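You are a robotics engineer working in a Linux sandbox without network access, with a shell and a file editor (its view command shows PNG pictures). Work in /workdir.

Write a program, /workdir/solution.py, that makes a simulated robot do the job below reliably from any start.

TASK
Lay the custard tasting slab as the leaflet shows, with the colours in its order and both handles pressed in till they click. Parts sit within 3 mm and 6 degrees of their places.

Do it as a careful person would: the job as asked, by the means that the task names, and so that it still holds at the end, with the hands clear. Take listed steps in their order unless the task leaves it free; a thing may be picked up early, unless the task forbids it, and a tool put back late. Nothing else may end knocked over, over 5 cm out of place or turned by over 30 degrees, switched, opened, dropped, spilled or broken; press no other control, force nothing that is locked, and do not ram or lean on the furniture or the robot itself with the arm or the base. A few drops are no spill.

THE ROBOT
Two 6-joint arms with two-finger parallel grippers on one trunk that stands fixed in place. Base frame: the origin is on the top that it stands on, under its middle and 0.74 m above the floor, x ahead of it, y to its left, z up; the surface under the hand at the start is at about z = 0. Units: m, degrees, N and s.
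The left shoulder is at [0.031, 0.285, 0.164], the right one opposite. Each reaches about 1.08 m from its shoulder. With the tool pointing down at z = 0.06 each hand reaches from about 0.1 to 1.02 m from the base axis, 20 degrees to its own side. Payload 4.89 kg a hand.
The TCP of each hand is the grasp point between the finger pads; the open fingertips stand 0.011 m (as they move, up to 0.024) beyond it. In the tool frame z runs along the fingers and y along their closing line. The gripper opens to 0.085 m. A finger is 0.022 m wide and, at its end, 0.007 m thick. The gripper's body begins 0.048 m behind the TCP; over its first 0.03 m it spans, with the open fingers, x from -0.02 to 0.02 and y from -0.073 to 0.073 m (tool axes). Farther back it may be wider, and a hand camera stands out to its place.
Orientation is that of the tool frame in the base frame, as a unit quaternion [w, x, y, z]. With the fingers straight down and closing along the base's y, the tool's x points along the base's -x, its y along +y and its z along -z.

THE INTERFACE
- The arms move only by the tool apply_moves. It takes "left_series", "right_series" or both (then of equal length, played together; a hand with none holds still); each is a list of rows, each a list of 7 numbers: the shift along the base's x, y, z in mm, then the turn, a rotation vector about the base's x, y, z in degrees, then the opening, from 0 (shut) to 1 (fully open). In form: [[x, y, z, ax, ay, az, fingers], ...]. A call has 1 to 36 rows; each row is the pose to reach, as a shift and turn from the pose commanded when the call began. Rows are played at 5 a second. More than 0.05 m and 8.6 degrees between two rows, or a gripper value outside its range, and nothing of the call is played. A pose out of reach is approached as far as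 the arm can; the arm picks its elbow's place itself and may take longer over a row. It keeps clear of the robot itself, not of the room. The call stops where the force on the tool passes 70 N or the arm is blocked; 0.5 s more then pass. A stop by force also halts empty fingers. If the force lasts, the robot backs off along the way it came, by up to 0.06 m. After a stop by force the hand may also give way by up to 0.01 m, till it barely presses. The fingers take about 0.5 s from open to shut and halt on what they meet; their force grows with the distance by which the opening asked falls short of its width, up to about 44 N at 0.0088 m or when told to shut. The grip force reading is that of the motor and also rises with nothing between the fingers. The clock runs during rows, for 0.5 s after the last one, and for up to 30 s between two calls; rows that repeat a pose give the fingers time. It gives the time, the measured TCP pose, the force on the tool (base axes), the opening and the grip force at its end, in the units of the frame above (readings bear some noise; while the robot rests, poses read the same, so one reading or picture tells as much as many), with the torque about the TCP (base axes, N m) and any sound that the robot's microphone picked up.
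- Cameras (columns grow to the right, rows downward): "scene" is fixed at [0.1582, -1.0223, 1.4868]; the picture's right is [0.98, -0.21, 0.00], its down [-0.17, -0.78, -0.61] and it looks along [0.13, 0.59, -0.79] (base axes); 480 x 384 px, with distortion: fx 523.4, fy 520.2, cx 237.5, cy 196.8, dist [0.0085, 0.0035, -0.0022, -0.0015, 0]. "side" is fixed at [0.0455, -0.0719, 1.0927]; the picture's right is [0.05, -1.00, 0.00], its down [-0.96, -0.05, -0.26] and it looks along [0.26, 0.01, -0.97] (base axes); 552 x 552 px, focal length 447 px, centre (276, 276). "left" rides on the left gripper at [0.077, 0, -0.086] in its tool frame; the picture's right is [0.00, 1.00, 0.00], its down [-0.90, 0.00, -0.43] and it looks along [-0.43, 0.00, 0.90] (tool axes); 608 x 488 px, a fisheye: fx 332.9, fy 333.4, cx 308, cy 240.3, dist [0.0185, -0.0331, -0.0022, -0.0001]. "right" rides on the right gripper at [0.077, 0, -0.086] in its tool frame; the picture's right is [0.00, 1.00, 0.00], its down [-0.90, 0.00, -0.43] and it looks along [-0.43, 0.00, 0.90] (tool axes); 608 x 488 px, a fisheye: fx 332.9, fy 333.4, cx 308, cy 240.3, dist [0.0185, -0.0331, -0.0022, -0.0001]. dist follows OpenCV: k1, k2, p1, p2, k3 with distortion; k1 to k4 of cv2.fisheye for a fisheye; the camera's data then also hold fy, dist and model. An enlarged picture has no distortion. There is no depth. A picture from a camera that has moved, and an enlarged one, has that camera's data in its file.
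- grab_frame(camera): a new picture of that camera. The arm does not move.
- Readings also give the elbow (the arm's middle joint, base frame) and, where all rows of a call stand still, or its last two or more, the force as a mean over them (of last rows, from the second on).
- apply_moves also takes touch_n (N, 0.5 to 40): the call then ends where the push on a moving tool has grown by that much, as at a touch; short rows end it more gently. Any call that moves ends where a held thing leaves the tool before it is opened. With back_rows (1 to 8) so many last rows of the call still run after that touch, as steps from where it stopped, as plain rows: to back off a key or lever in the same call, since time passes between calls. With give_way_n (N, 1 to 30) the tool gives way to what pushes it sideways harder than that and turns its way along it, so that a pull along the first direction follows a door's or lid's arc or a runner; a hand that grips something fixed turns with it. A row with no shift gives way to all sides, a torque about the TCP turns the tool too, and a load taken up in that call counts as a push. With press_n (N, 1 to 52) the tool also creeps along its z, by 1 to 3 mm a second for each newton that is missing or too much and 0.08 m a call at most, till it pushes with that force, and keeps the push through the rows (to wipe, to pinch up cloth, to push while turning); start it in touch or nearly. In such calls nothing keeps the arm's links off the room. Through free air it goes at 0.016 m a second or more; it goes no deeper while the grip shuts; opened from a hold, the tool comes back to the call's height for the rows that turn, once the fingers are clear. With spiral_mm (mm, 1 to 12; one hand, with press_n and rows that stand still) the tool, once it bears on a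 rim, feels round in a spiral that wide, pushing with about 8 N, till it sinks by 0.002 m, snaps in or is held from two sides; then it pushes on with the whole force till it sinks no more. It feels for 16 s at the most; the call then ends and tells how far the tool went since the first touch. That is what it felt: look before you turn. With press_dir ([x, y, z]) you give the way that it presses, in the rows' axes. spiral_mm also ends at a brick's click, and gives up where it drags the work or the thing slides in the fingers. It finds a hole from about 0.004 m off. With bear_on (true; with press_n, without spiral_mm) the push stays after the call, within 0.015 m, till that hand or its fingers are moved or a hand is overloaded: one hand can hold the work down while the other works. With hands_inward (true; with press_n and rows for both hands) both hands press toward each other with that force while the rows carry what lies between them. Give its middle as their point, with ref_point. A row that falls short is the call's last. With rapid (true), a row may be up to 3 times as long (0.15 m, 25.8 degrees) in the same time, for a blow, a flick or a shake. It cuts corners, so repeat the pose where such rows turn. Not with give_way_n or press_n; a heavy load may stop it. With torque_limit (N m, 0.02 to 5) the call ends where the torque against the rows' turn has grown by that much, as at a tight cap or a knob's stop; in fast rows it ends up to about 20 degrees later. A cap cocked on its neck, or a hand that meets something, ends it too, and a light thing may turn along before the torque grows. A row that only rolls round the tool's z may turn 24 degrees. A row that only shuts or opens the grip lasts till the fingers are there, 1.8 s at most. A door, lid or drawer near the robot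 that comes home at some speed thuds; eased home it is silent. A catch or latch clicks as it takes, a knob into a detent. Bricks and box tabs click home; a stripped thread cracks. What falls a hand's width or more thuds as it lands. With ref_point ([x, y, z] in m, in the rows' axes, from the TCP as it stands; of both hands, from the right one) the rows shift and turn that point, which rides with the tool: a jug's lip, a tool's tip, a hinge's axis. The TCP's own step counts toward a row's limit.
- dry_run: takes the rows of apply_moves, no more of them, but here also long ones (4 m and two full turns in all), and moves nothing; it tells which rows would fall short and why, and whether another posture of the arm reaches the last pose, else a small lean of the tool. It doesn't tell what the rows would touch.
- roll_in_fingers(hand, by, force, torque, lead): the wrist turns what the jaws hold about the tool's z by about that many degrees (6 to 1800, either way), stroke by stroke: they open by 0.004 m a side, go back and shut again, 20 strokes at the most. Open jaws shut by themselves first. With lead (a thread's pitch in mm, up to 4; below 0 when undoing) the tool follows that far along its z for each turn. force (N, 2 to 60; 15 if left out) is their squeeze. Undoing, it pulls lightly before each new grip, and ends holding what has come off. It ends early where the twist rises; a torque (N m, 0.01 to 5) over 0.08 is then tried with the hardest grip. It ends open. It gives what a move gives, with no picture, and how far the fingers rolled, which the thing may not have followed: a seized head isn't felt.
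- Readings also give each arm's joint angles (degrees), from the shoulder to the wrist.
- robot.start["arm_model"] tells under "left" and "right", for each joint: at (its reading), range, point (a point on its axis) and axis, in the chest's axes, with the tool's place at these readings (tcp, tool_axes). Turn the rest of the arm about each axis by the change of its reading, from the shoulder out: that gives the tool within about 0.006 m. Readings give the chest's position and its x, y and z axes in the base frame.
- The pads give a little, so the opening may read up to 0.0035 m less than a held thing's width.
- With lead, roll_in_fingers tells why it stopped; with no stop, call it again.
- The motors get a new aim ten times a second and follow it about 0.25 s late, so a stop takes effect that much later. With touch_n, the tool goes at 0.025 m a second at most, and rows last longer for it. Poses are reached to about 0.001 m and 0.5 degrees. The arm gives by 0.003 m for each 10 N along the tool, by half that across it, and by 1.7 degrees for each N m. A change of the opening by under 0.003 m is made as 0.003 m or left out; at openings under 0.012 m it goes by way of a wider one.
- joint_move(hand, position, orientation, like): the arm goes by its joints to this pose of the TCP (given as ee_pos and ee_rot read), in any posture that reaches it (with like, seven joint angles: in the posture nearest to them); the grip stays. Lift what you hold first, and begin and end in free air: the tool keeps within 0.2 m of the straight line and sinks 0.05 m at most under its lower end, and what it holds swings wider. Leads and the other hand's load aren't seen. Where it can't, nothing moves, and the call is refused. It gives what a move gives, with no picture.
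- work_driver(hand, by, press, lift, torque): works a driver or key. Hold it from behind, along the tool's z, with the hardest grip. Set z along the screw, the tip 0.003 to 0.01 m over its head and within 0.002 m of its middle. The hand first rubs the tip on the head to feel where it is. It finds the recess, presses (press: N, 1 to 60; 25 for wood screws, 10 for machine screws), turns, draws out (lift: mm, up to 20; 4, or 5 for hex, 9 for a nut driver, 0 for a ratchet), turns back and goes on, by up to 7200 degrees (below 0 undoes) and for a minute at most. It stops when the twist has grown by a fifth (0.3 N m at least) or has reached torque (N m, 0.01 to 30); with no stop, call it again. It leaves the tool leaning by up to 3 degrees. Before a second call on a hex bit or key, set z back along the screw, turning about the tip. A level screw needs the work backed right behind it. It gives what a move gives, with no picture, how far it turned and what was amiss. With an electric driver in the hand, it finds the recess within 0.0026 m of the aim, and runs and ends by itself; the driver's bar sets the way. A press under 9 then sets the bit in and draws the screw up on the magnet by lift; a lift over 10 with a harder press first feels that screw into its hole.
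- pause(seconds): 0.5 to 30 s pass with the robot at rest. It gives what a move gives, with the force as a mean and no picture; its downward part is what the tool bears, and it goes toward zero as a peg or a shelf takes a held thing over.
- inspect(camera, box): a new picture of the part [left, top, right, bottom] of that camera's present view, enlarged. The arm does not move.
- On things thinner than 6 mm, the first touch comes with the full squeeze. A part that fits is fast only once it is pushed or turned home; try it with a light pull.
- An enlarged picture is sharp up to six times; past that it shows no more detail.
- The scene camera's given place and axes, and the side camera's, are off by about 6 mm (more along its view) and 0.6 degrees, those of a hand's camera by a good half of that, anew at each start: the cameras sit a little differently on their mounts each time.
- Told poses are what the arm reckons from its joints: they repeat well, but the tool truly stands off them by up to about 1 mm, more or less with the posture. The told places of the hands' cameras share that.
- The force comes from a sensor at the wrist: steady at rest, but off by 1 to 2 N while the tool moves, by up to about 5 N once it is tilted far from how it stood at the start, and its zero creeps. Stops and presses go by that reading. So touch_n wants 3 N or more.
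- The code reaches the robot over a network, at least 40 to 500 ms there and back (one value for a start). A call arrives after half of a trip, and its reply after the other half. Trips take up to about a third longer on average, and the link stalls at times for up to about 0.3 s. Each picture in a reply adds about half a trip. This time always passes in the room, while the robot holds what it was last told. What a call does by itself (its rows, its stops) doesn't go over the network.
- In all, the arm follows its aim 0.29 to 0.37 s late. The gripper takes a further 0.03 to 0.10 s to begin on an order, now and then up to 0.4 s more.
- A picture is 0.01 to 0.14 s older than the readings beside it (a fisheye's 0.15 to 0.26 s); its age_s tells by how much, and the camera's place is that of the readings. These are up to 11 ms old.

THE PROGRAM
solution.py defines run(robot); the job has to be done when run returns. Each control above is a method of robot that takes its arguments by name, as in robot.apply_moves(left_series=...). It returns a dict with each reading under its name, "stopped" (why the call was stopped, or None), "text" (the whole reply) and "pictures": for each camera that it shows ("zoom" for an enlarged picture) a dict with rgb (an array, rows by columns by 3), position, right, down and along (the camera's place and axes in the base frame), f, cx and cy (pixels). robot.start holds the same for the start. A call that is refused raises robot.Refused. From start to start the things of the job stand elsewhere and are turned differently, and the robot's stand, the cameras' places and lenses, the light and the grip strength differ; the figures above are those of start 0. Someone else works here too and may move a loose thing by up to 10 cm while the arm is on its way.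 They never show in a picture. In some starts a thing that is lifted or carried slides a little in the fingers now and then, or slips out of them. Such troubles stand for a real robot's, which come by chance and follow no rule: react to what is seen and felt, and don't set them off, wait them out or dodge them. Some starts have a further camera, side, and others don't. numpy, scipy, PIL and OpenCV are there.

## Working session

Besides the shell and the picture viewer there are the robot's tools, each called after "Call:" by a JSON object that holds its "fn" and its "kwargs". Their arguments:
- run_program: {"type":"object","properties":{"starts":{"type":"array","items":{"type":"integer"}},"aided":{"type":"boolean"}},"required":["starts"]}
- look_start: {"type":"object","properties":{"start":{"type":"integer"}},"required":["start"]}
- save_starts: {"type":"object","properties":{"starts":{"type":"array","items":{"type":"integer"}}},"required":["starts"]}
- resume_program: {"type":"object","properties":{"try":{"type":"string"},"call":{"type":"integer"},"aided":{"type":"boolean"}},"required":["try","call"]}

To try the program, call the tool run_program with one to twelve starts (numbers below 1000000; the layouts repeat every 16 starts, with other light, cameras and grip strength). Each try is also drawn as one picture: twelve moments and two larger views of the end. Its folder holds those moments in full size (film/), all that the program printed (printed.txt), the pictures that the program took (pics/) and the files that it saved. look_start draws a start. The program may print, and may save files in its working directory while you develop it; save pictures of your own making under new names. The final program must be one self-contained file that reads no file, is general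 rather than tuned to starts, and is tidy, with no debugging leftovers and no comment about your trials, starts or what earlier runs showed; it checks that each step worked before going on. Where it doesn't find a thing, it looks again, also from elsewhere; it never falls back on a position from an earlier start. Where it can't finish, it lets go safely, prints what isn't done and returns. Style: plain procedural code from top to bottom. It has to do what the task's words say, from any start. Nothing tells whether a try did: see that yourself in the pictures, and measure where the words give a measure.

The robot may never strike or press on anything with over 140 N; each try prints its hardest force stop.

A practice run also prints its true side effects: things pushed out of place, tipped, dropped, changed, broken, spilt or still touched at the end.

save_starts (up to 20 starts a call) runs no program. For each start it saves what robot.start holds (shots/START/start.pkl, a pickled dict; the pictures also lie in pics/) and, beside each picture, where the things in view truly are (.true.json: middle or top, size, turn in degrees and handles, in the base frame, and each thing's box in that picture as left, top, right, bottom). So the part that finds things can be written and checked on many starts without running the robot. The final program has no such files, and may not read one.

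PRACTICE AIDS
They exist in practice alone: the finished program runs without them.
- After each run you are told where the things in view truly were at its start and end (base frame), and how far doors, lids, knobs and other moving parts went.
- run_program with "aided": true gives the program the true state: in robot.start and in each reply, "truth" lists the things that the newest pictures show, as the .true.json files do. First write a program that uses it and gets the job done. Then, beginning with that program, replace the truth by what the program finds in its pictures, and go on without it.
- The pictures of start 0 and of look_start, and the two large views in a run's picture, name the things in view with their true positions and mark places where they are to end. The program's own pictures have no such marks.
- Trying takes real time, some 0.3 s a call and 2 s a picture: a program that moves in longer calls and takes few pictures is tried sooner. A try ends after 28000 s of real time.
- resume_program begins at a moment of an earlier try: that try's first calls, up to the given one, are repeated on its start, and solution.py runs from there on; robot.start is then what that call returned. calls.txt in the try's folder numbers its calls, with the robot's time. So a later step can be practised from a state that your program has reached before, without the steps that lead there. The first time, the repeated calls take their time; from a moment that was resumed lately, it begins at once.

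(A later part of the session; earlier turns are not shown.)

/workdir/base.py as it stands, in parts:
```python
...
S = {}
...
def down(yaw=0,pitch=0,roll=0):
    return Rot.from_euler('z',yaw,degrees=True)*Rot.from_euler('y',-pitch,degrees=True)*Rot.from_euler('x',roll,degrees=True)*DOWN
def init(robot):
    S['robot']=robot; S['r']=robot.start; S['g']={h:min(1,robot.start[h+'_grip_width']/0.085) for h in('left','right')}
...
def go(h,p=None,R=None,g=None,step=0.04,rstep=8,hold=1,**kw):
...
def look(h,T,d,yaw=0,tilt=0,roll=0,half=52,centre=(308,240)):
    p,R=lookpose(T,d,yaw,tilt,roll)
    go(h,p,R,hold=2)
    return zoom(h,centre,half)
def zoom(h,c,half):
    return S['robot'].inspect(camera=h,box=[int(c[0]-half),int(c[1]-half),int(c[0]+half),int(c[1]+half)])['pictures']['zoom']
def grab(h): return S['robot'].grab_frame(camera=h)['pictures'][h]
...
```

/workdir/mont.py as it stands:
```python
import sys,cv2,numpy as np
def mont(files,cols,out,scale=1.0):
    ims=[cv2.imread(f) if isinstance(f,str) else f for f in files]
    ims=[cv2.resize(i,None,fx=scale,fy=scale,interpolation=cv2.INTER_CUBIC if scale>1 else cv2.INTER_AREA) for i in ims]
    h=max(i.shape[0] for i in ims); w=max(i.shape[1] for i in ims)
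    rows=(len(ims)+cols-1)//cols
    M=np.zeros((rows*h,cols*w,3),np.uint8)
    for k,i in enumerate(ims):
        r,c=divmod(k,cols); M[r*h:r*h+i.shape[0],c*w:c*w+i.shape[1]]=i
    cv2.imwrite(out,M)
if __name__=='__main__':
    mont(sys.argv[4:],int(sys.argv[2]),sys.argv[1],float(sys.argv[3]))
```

View /workdir/v/a.png

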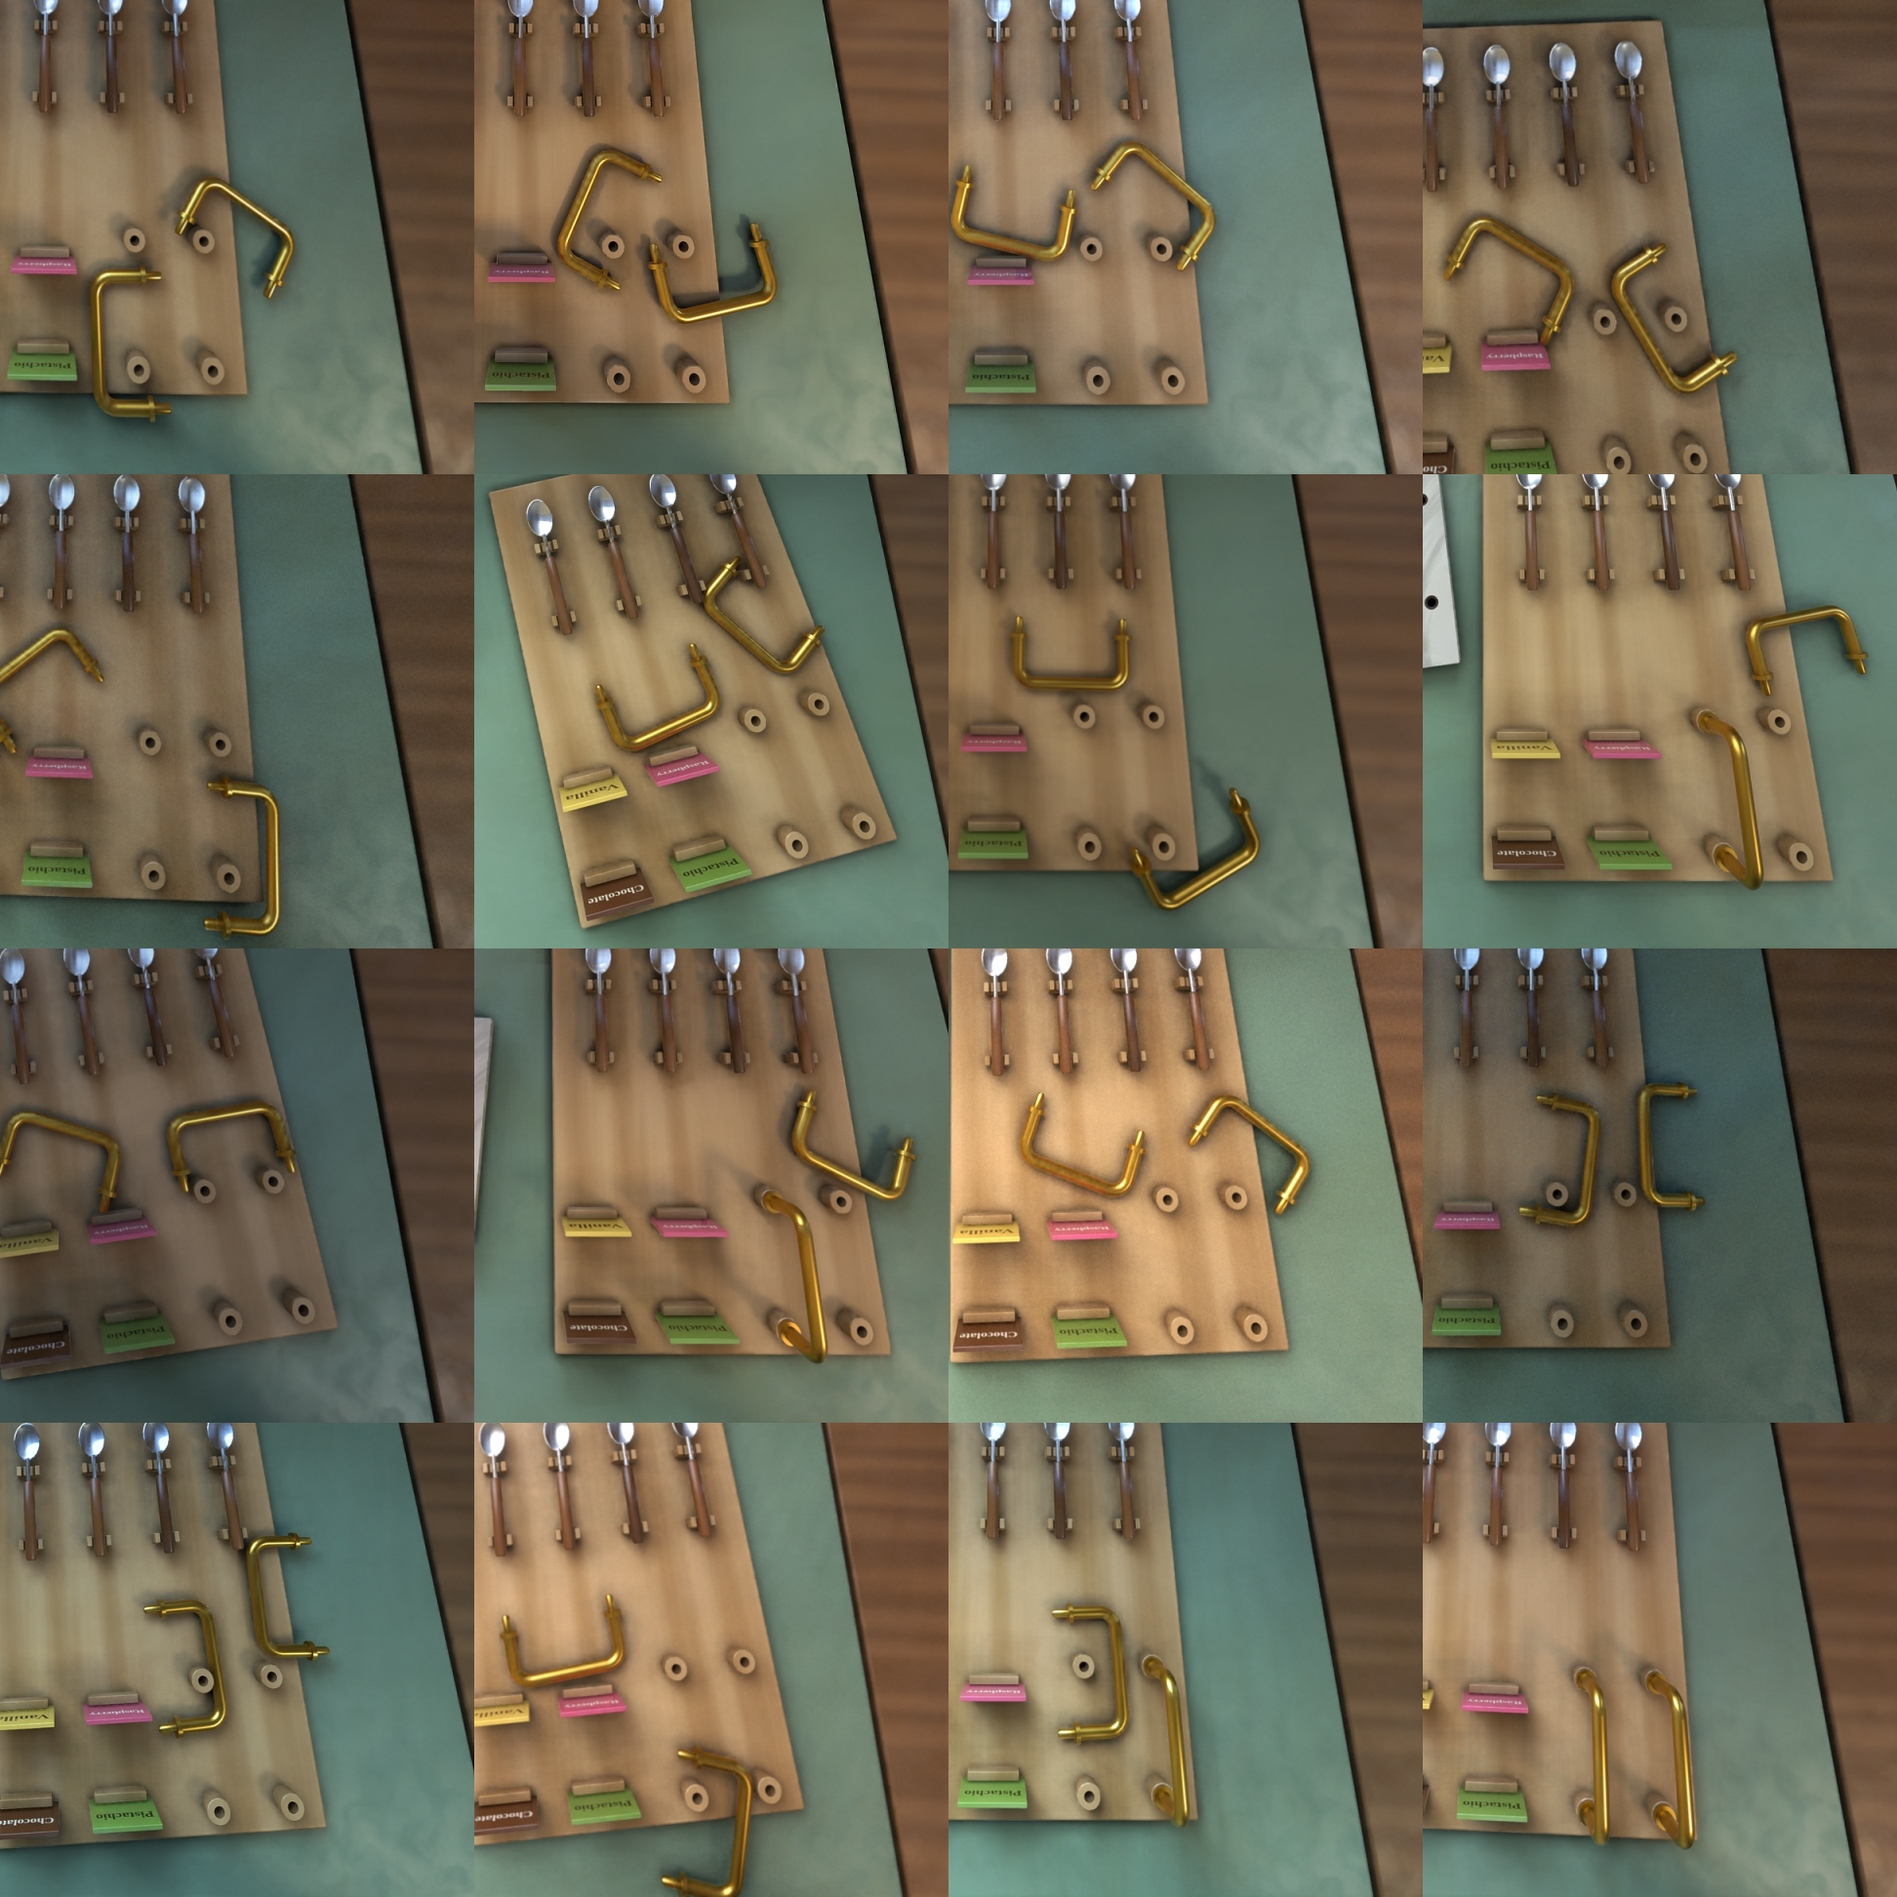

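View /workdir/v/b.png

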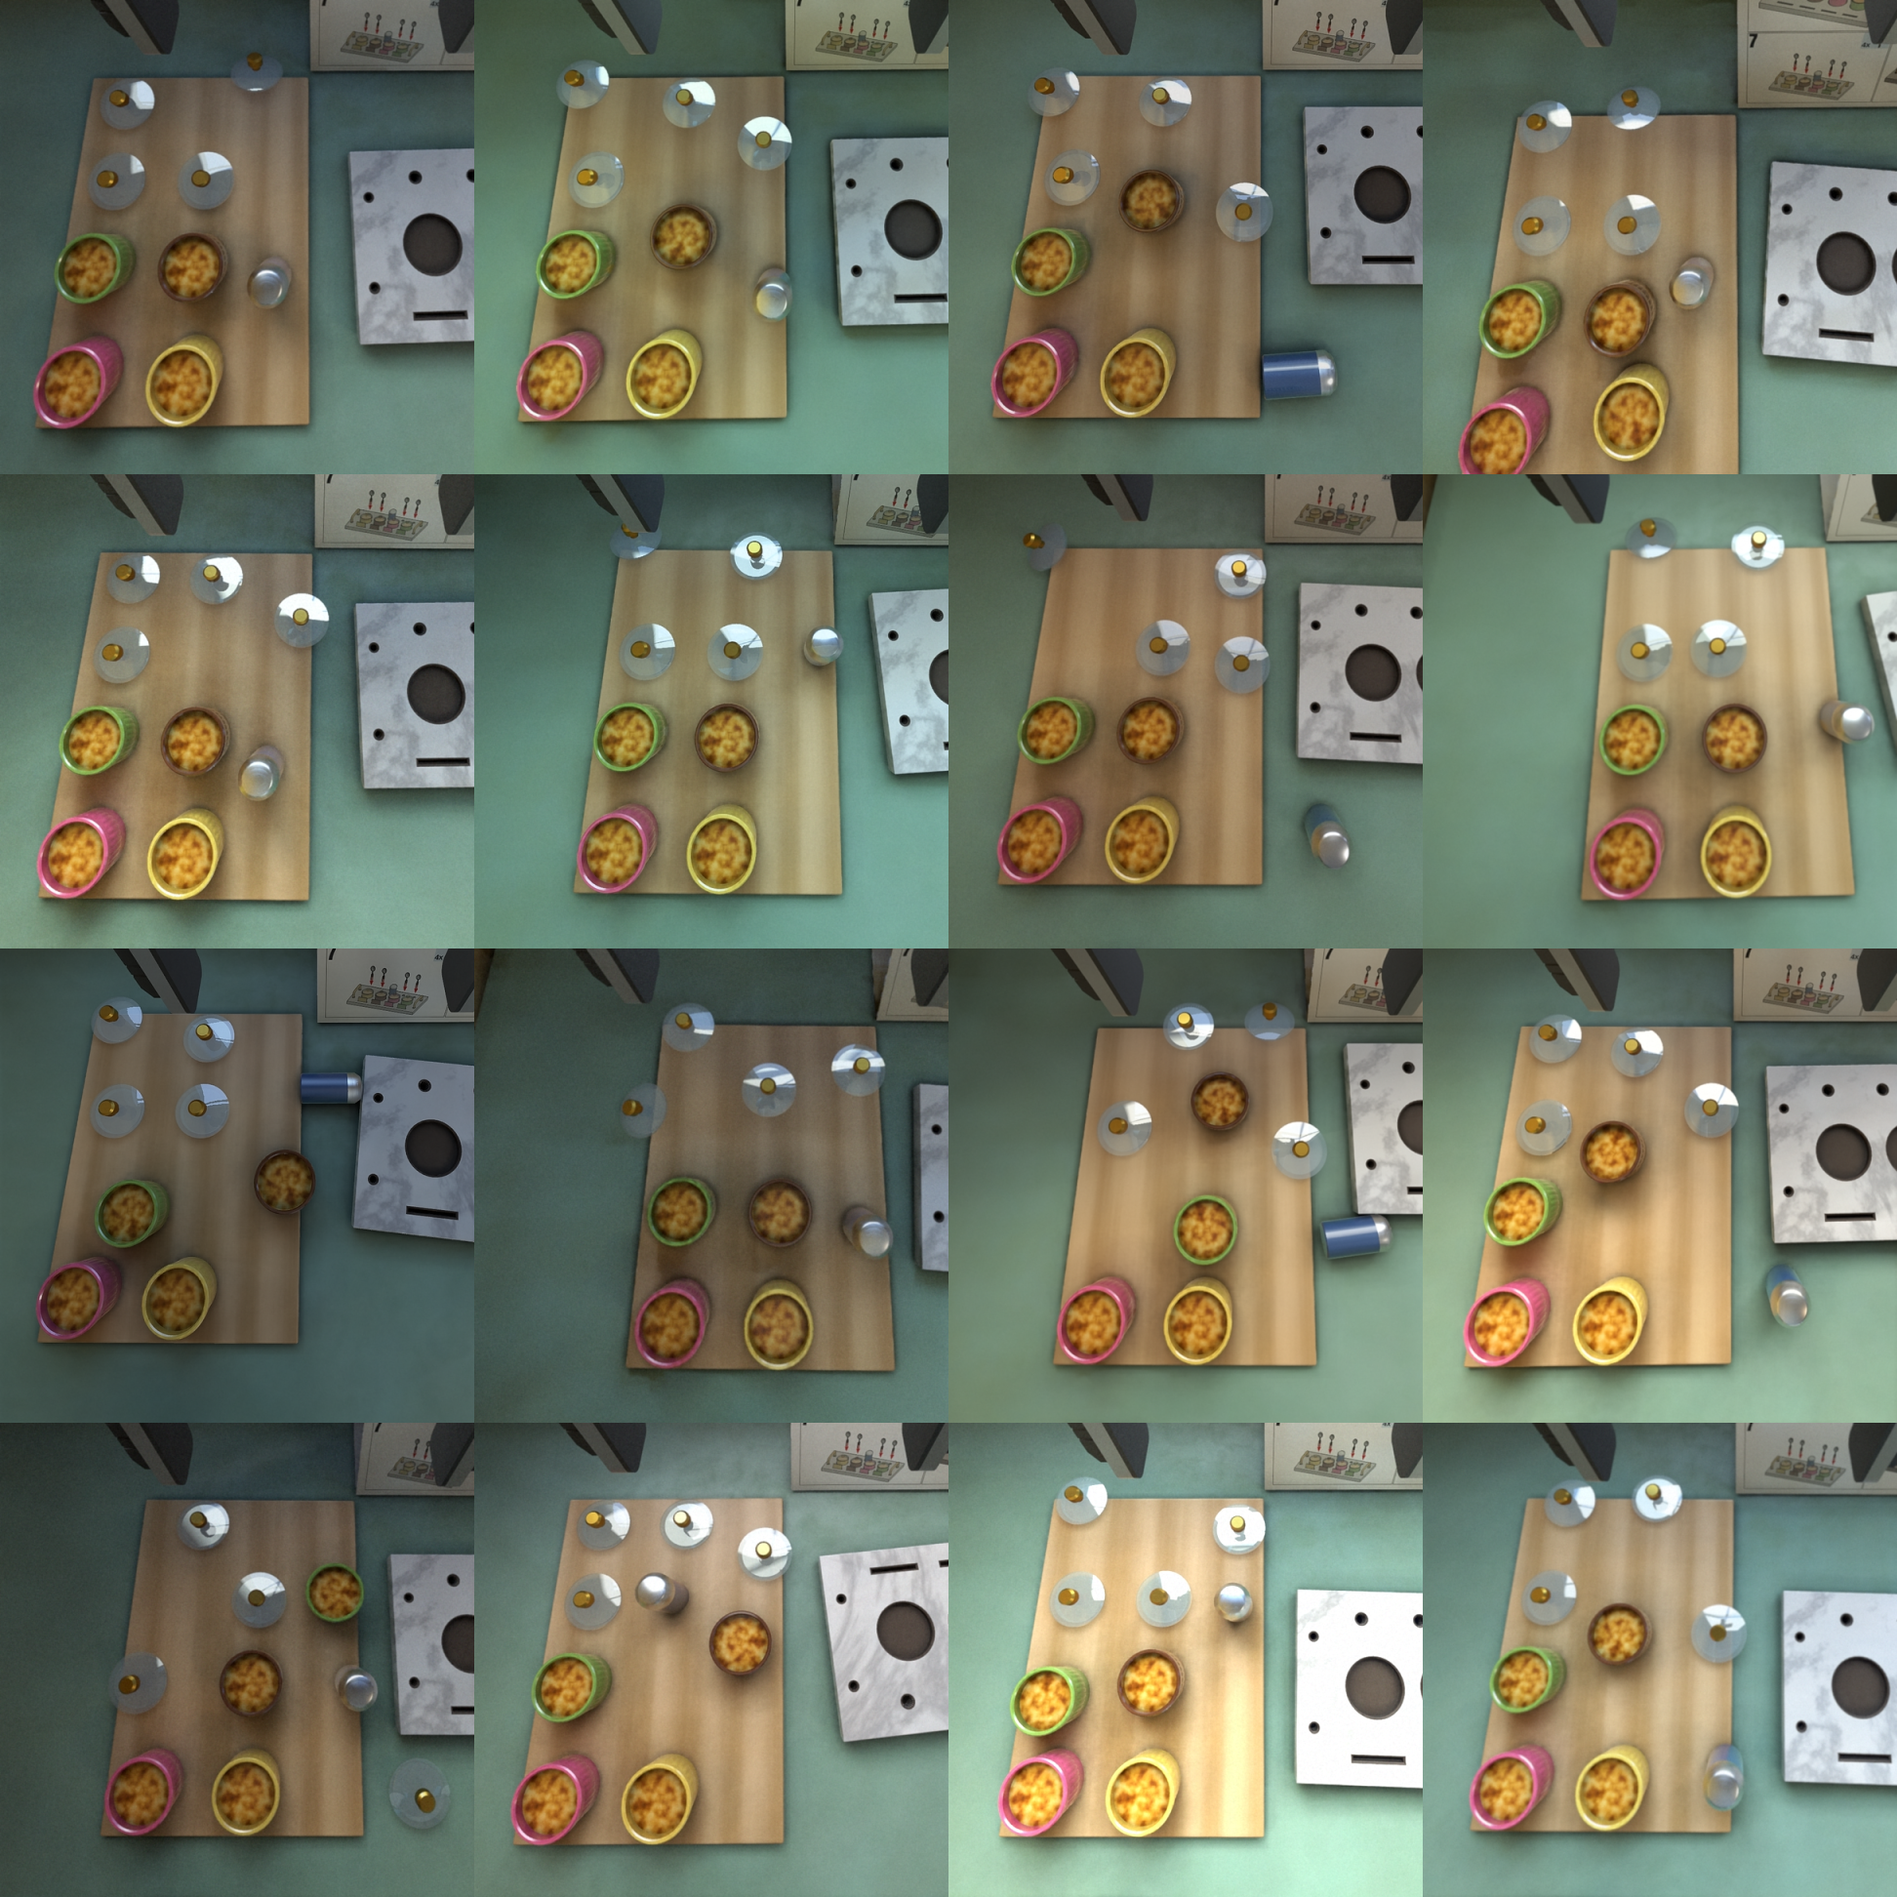

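View /workdir/v/c.png

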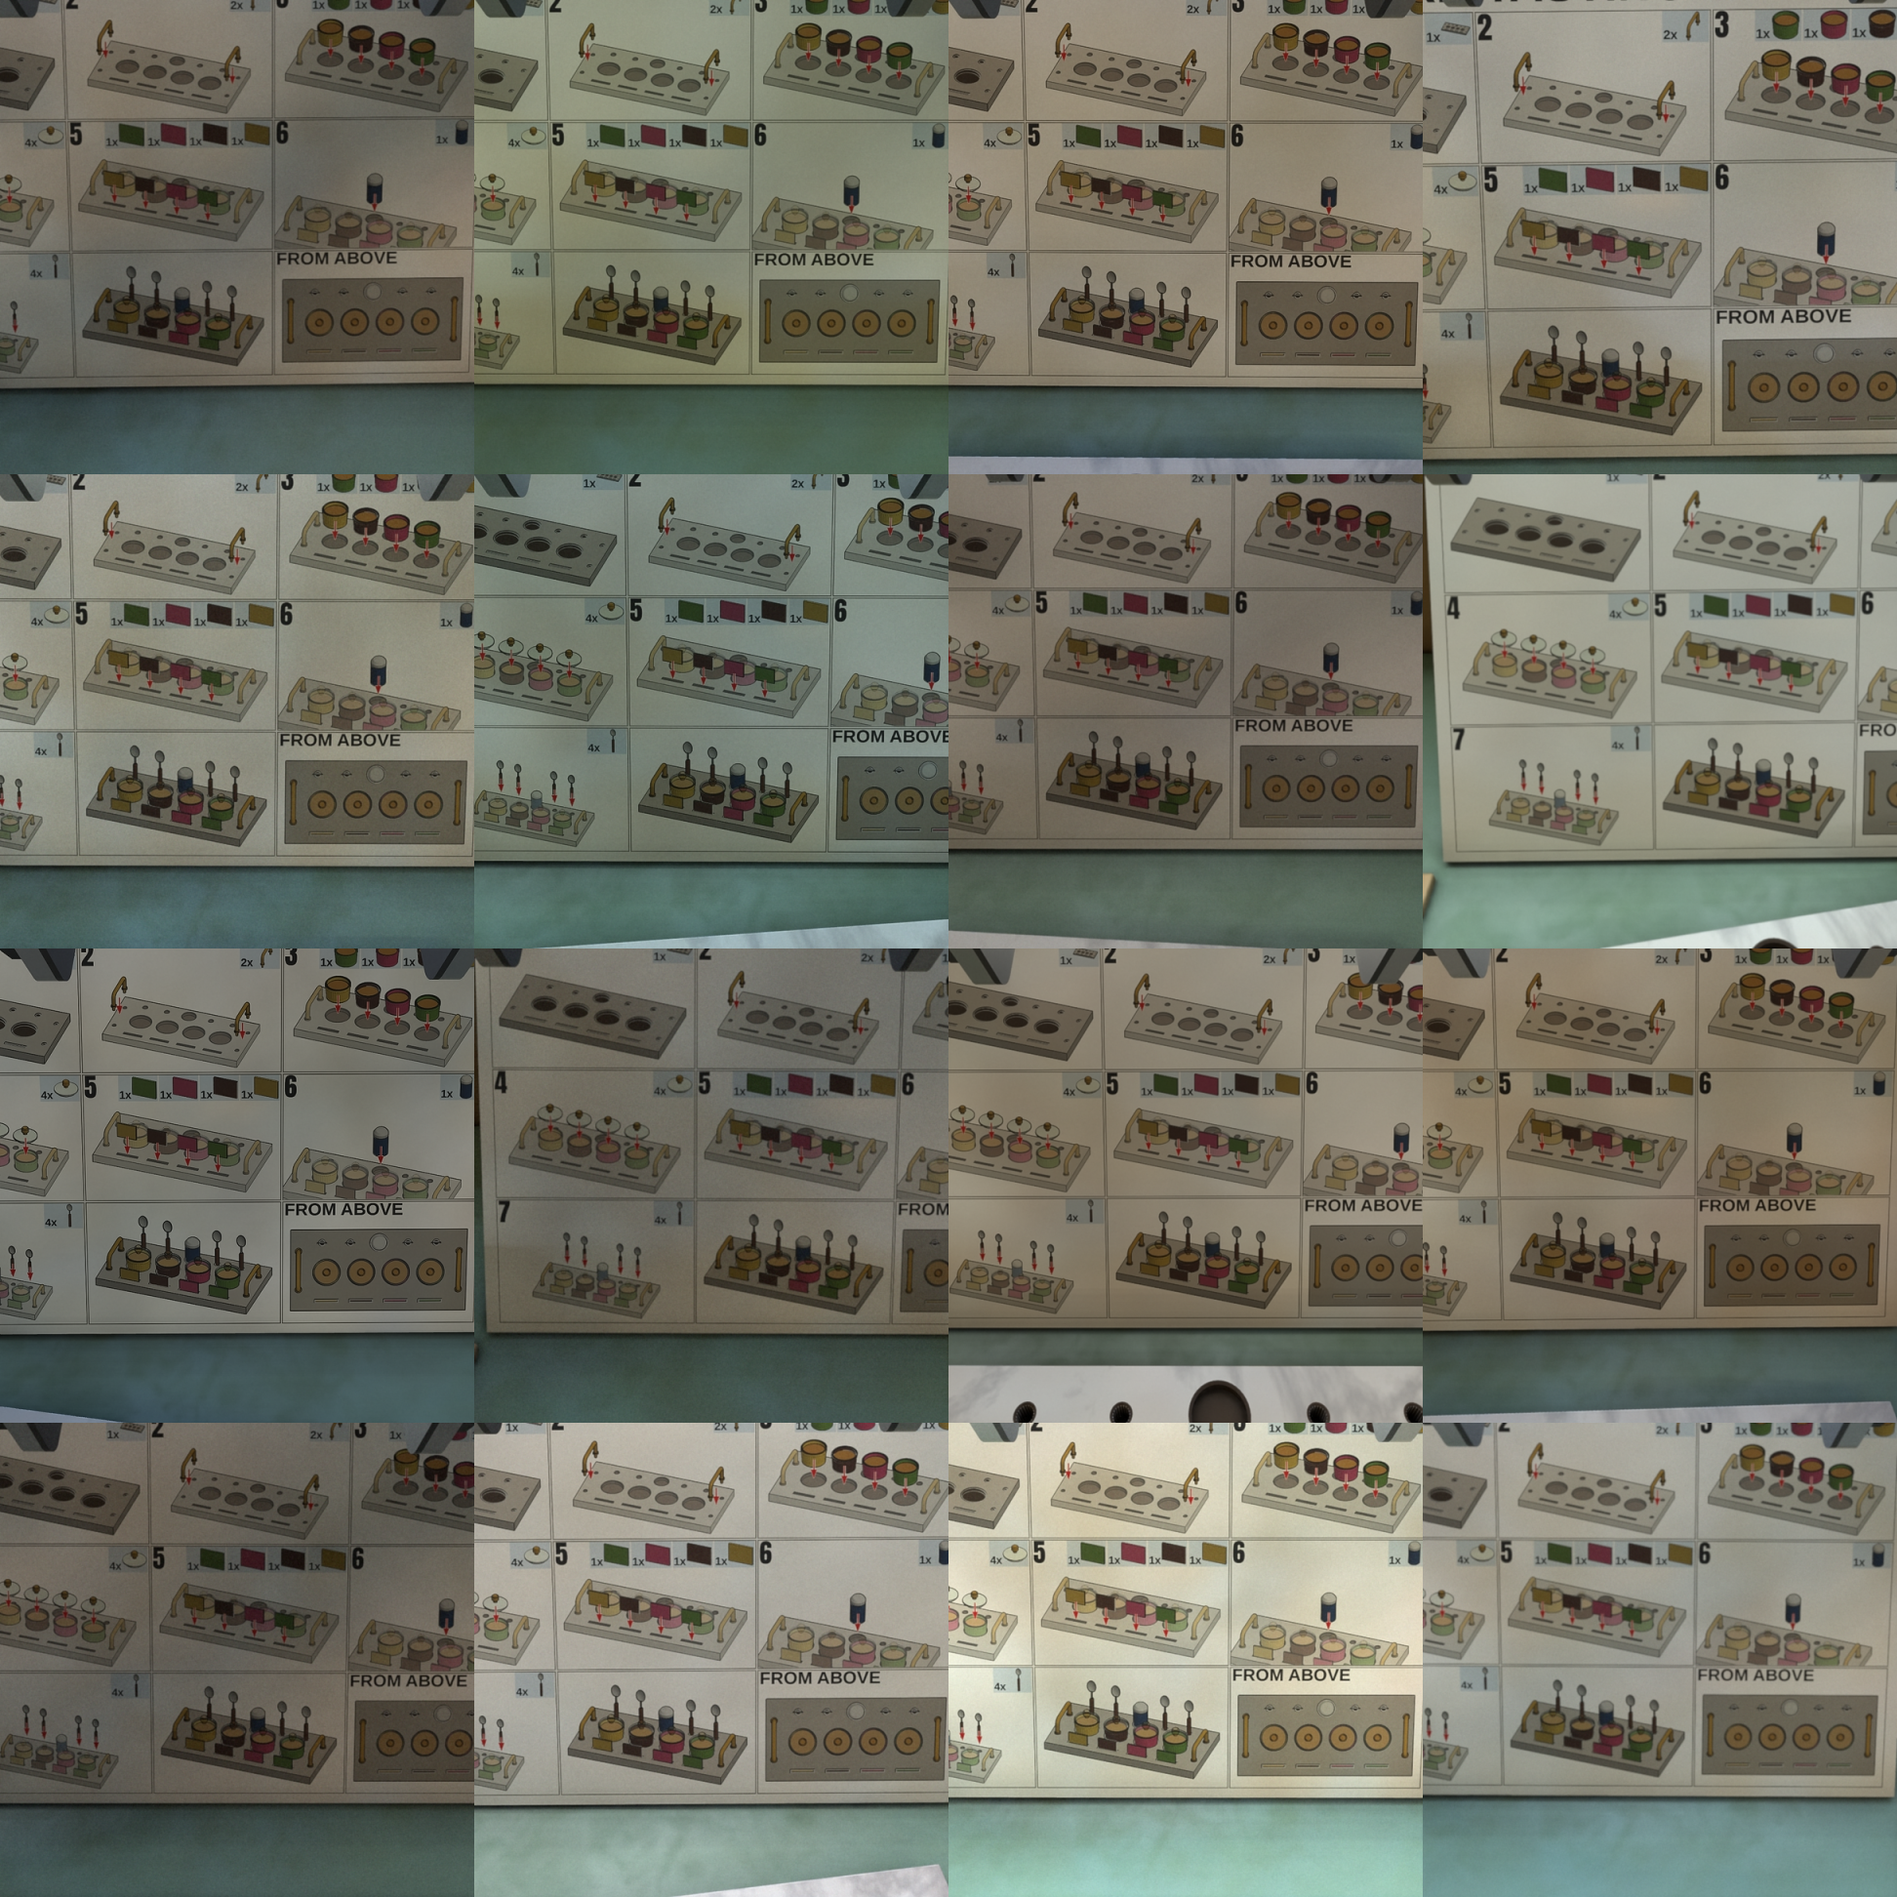

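```bash
cd /workdir
cat > vis0.py <<'E'
import numpy as np, cv2, json, glob
from scipy.spatial.transform import Rotation as Rot
def load(f):
    j=json.load(open(f[:-4]+'.json')); j['rgb']=cv2.imread(f)[:,:,::-1].copy(); return j
def mkview(p,cal=np.zeros(6)):
    R=np.array([p['right'],p['down'],p['along']],float).T
    U,_,V=np.linalg.svd(R); R=U@V
    return dict(rgb=p['rgb'],R0=R,c0=np.array(p['position'],float),R=R@Rot.from_rotvec(cal[3:]).as_matrix(),c=np.array(p['position'])+R@cal[:3],
      f=np.array([p['f'],p.get('fy',p['f'])]),pp=np.array([p['cx'],p['cy']]),dist=p.get('dist') if p.get('model')=='fisheye' else None)
def project(v,X):
    q=(X-v['c'])@v['R']
    if v['dist'] is None: return q[...,:2]/np.maximum(q[...,2:],1e-3)*v['f']+v['pp']-v.get('h',0.5)
    r=np.hypot(q[...,0],q[...,1])+1e-12; t=np.arctan2(r,q[...,2]); t2=t*t; k=v['dist']
    return q[...,:2]*(t*(1+t2*(k[0]+t2*(k[1]+t2*(k[2]+t2*k[3]))))/r)[...,None]*v['f']+v['pp']-v.get('h',0.5)
def ortho(v,o,ex,ey,w,h,res):
    u,w_=np.meshgrid((np.arange(w)-(w-1)/2)*res,(np.arange(h)-(h-1)/2)*res)
    X=np.array(o)+u[...,None]*np.array(ex)+w_[...,None]*np.array(ey)
    m=project(v,X).astype(np.float32)
    return cv2.remap(v['rgb'],m[...,0],m[...,1],cv2.INTER_CUBIC)
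def pics(d): return sorted(x for x in glob.glob(d+'/pics/*.png') if '/000_' not in x)
E
cat > ex5.py <<'E'
def run(robot):
    init(robot)
    c=np.array([0.334,0.055,0.022])
    go('left',[0.42,0.3,0.3],down(0))
    go('right',[0.55,-0.5,0.35],down(0))
    for h in ('left','right'):
        for yaw,t,d in ((0,10,0.30),(90,10,0.26),(-90,10,0.26),(0,35,0.26),(150 if h=='left' else -150,15,0.26)):
            if abs(yaw)==150: go(h,[0.36,0.05,0.25],down(yaw/2))
            if abs(yaw)==90: go(h,[0.36,0.05,0.25],down(0))
            look(h,c,d,yaw,t-8,half=170,centre=(308,180)); grab(h)
        go(h,[0.36,0.05,0.25],down(75 if h=='left' else -75))
        go(h,[0.36,0.05,0.25],down(0))
        if h=='left':
            for T in ([0.39,0.17,0.022],[0.28,0.17,0.022],[0.39,0.055,0.022],[0.30,0.055,0.022],[0.39,-0.06,0.022],[0.28,-0.06,0.022]):
                look(h,T,0.2,0,0,half=100,centre=(308,200))
            for T in ([0.39,0.2,0.022],[0.28,0.2,0.022],[0.39,0.055,0.022],[0.326,0.09,0.022]):
                look(h,T,0.2,0,40,half=55)
            go('left',[0.5,0.5,0.3],down(0))
    # handle, tags, spoons
    go('right',[0.42,-0.25,0.25],down(0))
    for T,yaw,t,half in (([0.265,-0.335,0.035],-90,50,85),([0.265,-0.335,0.035],-130,45,85),([0.445,-0.2,0.024],-90,55,90),([0.445,-0.2,0.024],-90,0,90),([0.445,-0.23,0.024],0,0,100),([0.445,-0.2,0.024],0,50,70),([0.26,-0.215,0.027],-90,45,80)):
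        look('right',T,0.24,yaw,t,half=half); print(T,S['r']['right_ee_pos'])
    go('right',[0.45,-0.25,0.25],down(0))
    go('right',[0.55,-0.5,0.35],down(0))
    go('left',[0.42,0.3,0.25],down(0))
    for T,yaw,t,half in (([0.381,0.296,0.02],90,60,55),([0.381,0.296,0.02],90,0,60),([0.285,0.295,0.04],90,60,65),([0.285,0.295,0.04],120,30,65),([0.253,0.384,0.027],120,55,60),([0.38,0.389,0.027],90,50,60)):
        look('left',T,0.24,yaw,t,half=half); print(T,S['r']['left_ee_pos'])
    go('left',[0.42,0.3,0.25],down(0))
    # gripper seen from the other hand
    go('left',[0.40,0.10,0.25],down(90))
    go('right',[0.45,-0.3,0.3],down(0))
    go('right',[0.40,-0.12,0.26],down(90,60))
    for g in (1,0.66,0.35,0.12,0):
        go('left',g=g,hold=4); print(S['r']['left_grip_width'],S['r']['left_ee_pos'],S['r']['left_ee_rot']); zoom('right',(308,240),130); grab('left')
    go('left',[0.40,0.10,0.25],down(0)); zoom('right',(308,240),130); grab('right'); print(S['r']['left_ee_pos'],S['r']['left_ee_rot'])
    go('left',[0.40,0.10,0.25],down(-90)); zoom('right',(308,240),130); grab('right'); print(S['r']['left_ee_pos'],S['r']['left_ee_rot'])
E
cat base.py ex5.py > solution.py; python3 -c "
from vis0 import *
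v=mkview(load(pics('runs/005_start2')[7]))
cv2.imwrite('v/a.png',ortho(v,[0.37,0.055,0.022],[0,-1,0],[-1,0,0],1600,800,0.00025)[:,:,::-1])
"
```

```text
(no output)
```

Call:
{"fn": "run_program", "kwargs": {"starts": [16], "aided": true}}

```text
start 16: the program ran to its end; ended at 216 s after 118 calls; force stops 0; side effects: none; picture: runs/007_start16/film.png
truly, at the start (base frame, m): marble slab middle [0.334, 0.055, 0.011], turned -91.0 degrees; yellow custard pot middle [0.253, 0.384, 0.027], turned -90.0 degrees; yellow flavour tag middle [0.289, -0.184, 0.027], turned -92.0 degrees; brown custard pot middle [0.38, 0.389, 0.027], turned -30.0 degrees; brown flavour tag middle [0.229, -0.181, 0.027], turned -92.0 degrees; pink custard pot middle [0.253, 0.472, 0.027], turned -90.0 degrees; pink flavour tag middle [0.286, -0.249, 0.027], turned -92.0 degrees; green custard pot middle [0.34, 0.472, 0.027], turned -90.0 degrees; green flavour tag middle [0.226, -0.246, 0.027], turned -92.0 degrees; glass lid middle [0.416, 0.472, 0.024], turned -90.0 degrees; glass lid middle [0.52, 0.464, 0.024], turned 21.0 degrees; glass lid middle [0.381, 0.296, 0.024], turned 97.0 degrees; glass lid middle [0.526, 0.368, 0.024], turned -172.0 degrees; tasting spoon middle [0.447, -0.201, 0.024], turned -92.0 degrees; tasting spoon middle [0.445, -0.254, 0.024], turned -92.0 degrees; tasting spoon middle [0.443, -0.307, 0.024], turned -92.0 degrees
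truly, at the end (base frame, m): marble slab middle [0.334, 0.055, 0.011], turned -91.0 degrees; yellow custard pot middle [0.253, 0.384, 0.027], turned -90.0 degrees; yellow flavour tag middle [0.289, -0.184, 0.027], turned -92.0 degrees; brown custard pot middle [0.38, 0.389, 0.027], turned -30.0 degrees; brown flavour tag middle [0.229, -0.181, 0.027], turned -92.0 degrees; pink custard pot middle [0.253, 0.472, 0.027], turned -90.0 degrees; pink flavour tag middle [0.286, -0.249, 0.027], turned -92.0 degrees; green custard pot middle [0.34, 0.472, 0.027], turned -90.0 degrees; green flavour tag middle [0.226, -0.246, 0.027], turned -92.0 degrees; glass lid middle [0.416, 0.472, 0.024], turned -90.0 degrees; glass lid middle [0.52, 0.464, 0.024], turned 21.0 degrees; glass lid middle [0.381, 0.296, 0.024], turned 97.0 degrees; glass lid middle [0.526, 0.368, 0.024], turned -172.0 degrees; tasting spoon middle [0.447, -0.201, 0.024], turned -92.0 degrees; tasting spoon middle [0.445, -0.254, 0.024], turned -92.0 degrees; tasting spoon middle [0.443, -0.307, 0.024], turned -92.0 degrees
left hand out of reach, approached as far as the arm can: row 9 (row 9: joint 6 at its end (1 is at the shoulder); short by 0.003 m and 3.0 degrees)
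right hand out of reach, approached as far as the arm can: row 8 (row 8: joint 6 at its end (1 is at the shoulder); short by 0.006 m and 6.0 degrees)
[0.265, -0.335, 0.035] [0.2651, -0.2567, 0.1434]
[0.265, -0.335, 0.035] [0.3092, -0.2826, 0.1491]
[0.445, -0.2, 0.024] [0.4443, -0.1123, 0.1247]
[0.445, -0.2, 0.024] [0.4453, -0.2326, 0.1533]
[0.445, -0.23, 0.024] [0.4777, -0.2303, 0.1528]
[0.445, -0.2, 0.024] [0.3663, -0.2002, 0.1322]
[0.26, -0.215, 0.027] [0.2607, -0.146, 0.1417]
[0.381, 0.296, 0.02] [0.381, 0.2002, 0.1128]
[0.381, 0.296, 0.02] [0.3811, 0.3277, 0.1494]
[0.285, 0.295, 0.04] [0.285, 0.1999, 0.1327]
[0.285, 0.295, 0.04] [0.3038, 0.2629, 0.1678]
[0.253, 0.384, 0.027] [0.2966, 0.3085, 0.1278]
[0.38, 0.389, 0.027] [0.3793, 0.311, 0.1353]
0.0853 [0.4001, 0.0997, 0.2507] [-0.001, -0.707, 0.707, 0.004]
0.0565 [0.4001, 0.0997, 0.2507] [-0.001, -0.707, 0.707, 0.004]
0.0304 [0.4001, 0.0997, 0.2507] [-0.001, -0.707, 0.707, 0.003]
0.0105 [0.4001, 0.0997, 0.2507] [0.001, 0.707, -0.707, -0.004]
0.0 [0.4001, 0.0997, 0.2507] [0.001, 0.707, -0.707, -0.004]
[0.3999, 0.1, 0.2498] [0.0, -0.003, 1.0, -0.001]
[0.3999, 0.1, 0.2497] [0.001, 0.708, 0.706, 0.002]
```

```bash
cd /workdir; python3 -c "
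from vis0 import *
from mont import mont
F=pics('runs/007_start16'); print([(i,f.split('/')[-1][:-4]) for i,f in enumerate(F)])
mont([cv2.imread(f)[::-1,::-1] for f in F[16:20]+F[30:43]],5,'v/a.png',0.65)
mont([cv2.imread(f)[::-1,::-1] for f in F[43:]],5,'v/b.png',0.6)
"
```

```text
[(0, '005_zoom'), (1, '006_left'), (2, '010_zoom'), (3, '011_left'), (4, '015_zoom'), (5, '016_left'), (6, '019_zoom'), (7, '020_left'), (8, '024_zoom'), (9, '025_left'), (10, '030_zoom'), (11, '033_zoom'), (12, '035_zoom'), (13, '038_zoom'), (14, '040_zoom'), (15, '043_zoom'), (16, '045_zoom'), (17, '048_zoom'), (18, '050_zoom'), (19, '053_zoom'), (20, '057_zoom'), (21, '058_right'), (22, '062_zoom'), (23, '063_right'), (24, '067_zoom'), (25, '068_right'), (26, '071_zoom'), (27, '072_right'), (28, '076_zoom'), (29, '077_right'), (30, '084_zoom'), (31, '086_zoom'), (32, '089_zoom'), (33, '091_zoom'), (34, '094_zoom'), (35, '096_zoom'), (36, '099_zoom'), (37, '105_zoom'), (38, '107_zoom'), (39, '110_zoom'), (40, '112_zoom'), (41, '114_zoom'), (42, '117_zoom'), (43, '124_zoom'), (44, '125_left'), (45, '127_zoom'), (46, '129_left'), (47, '131_zoom'), (48, '132_left'), (49, '134_zoom'), (50, '135_left'), (51, '137_zoom'), (52, '139_left'), (53, '141_zoom'), (54, '142_right'), (55, '144_zoom'), (56, '145_right')]
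```

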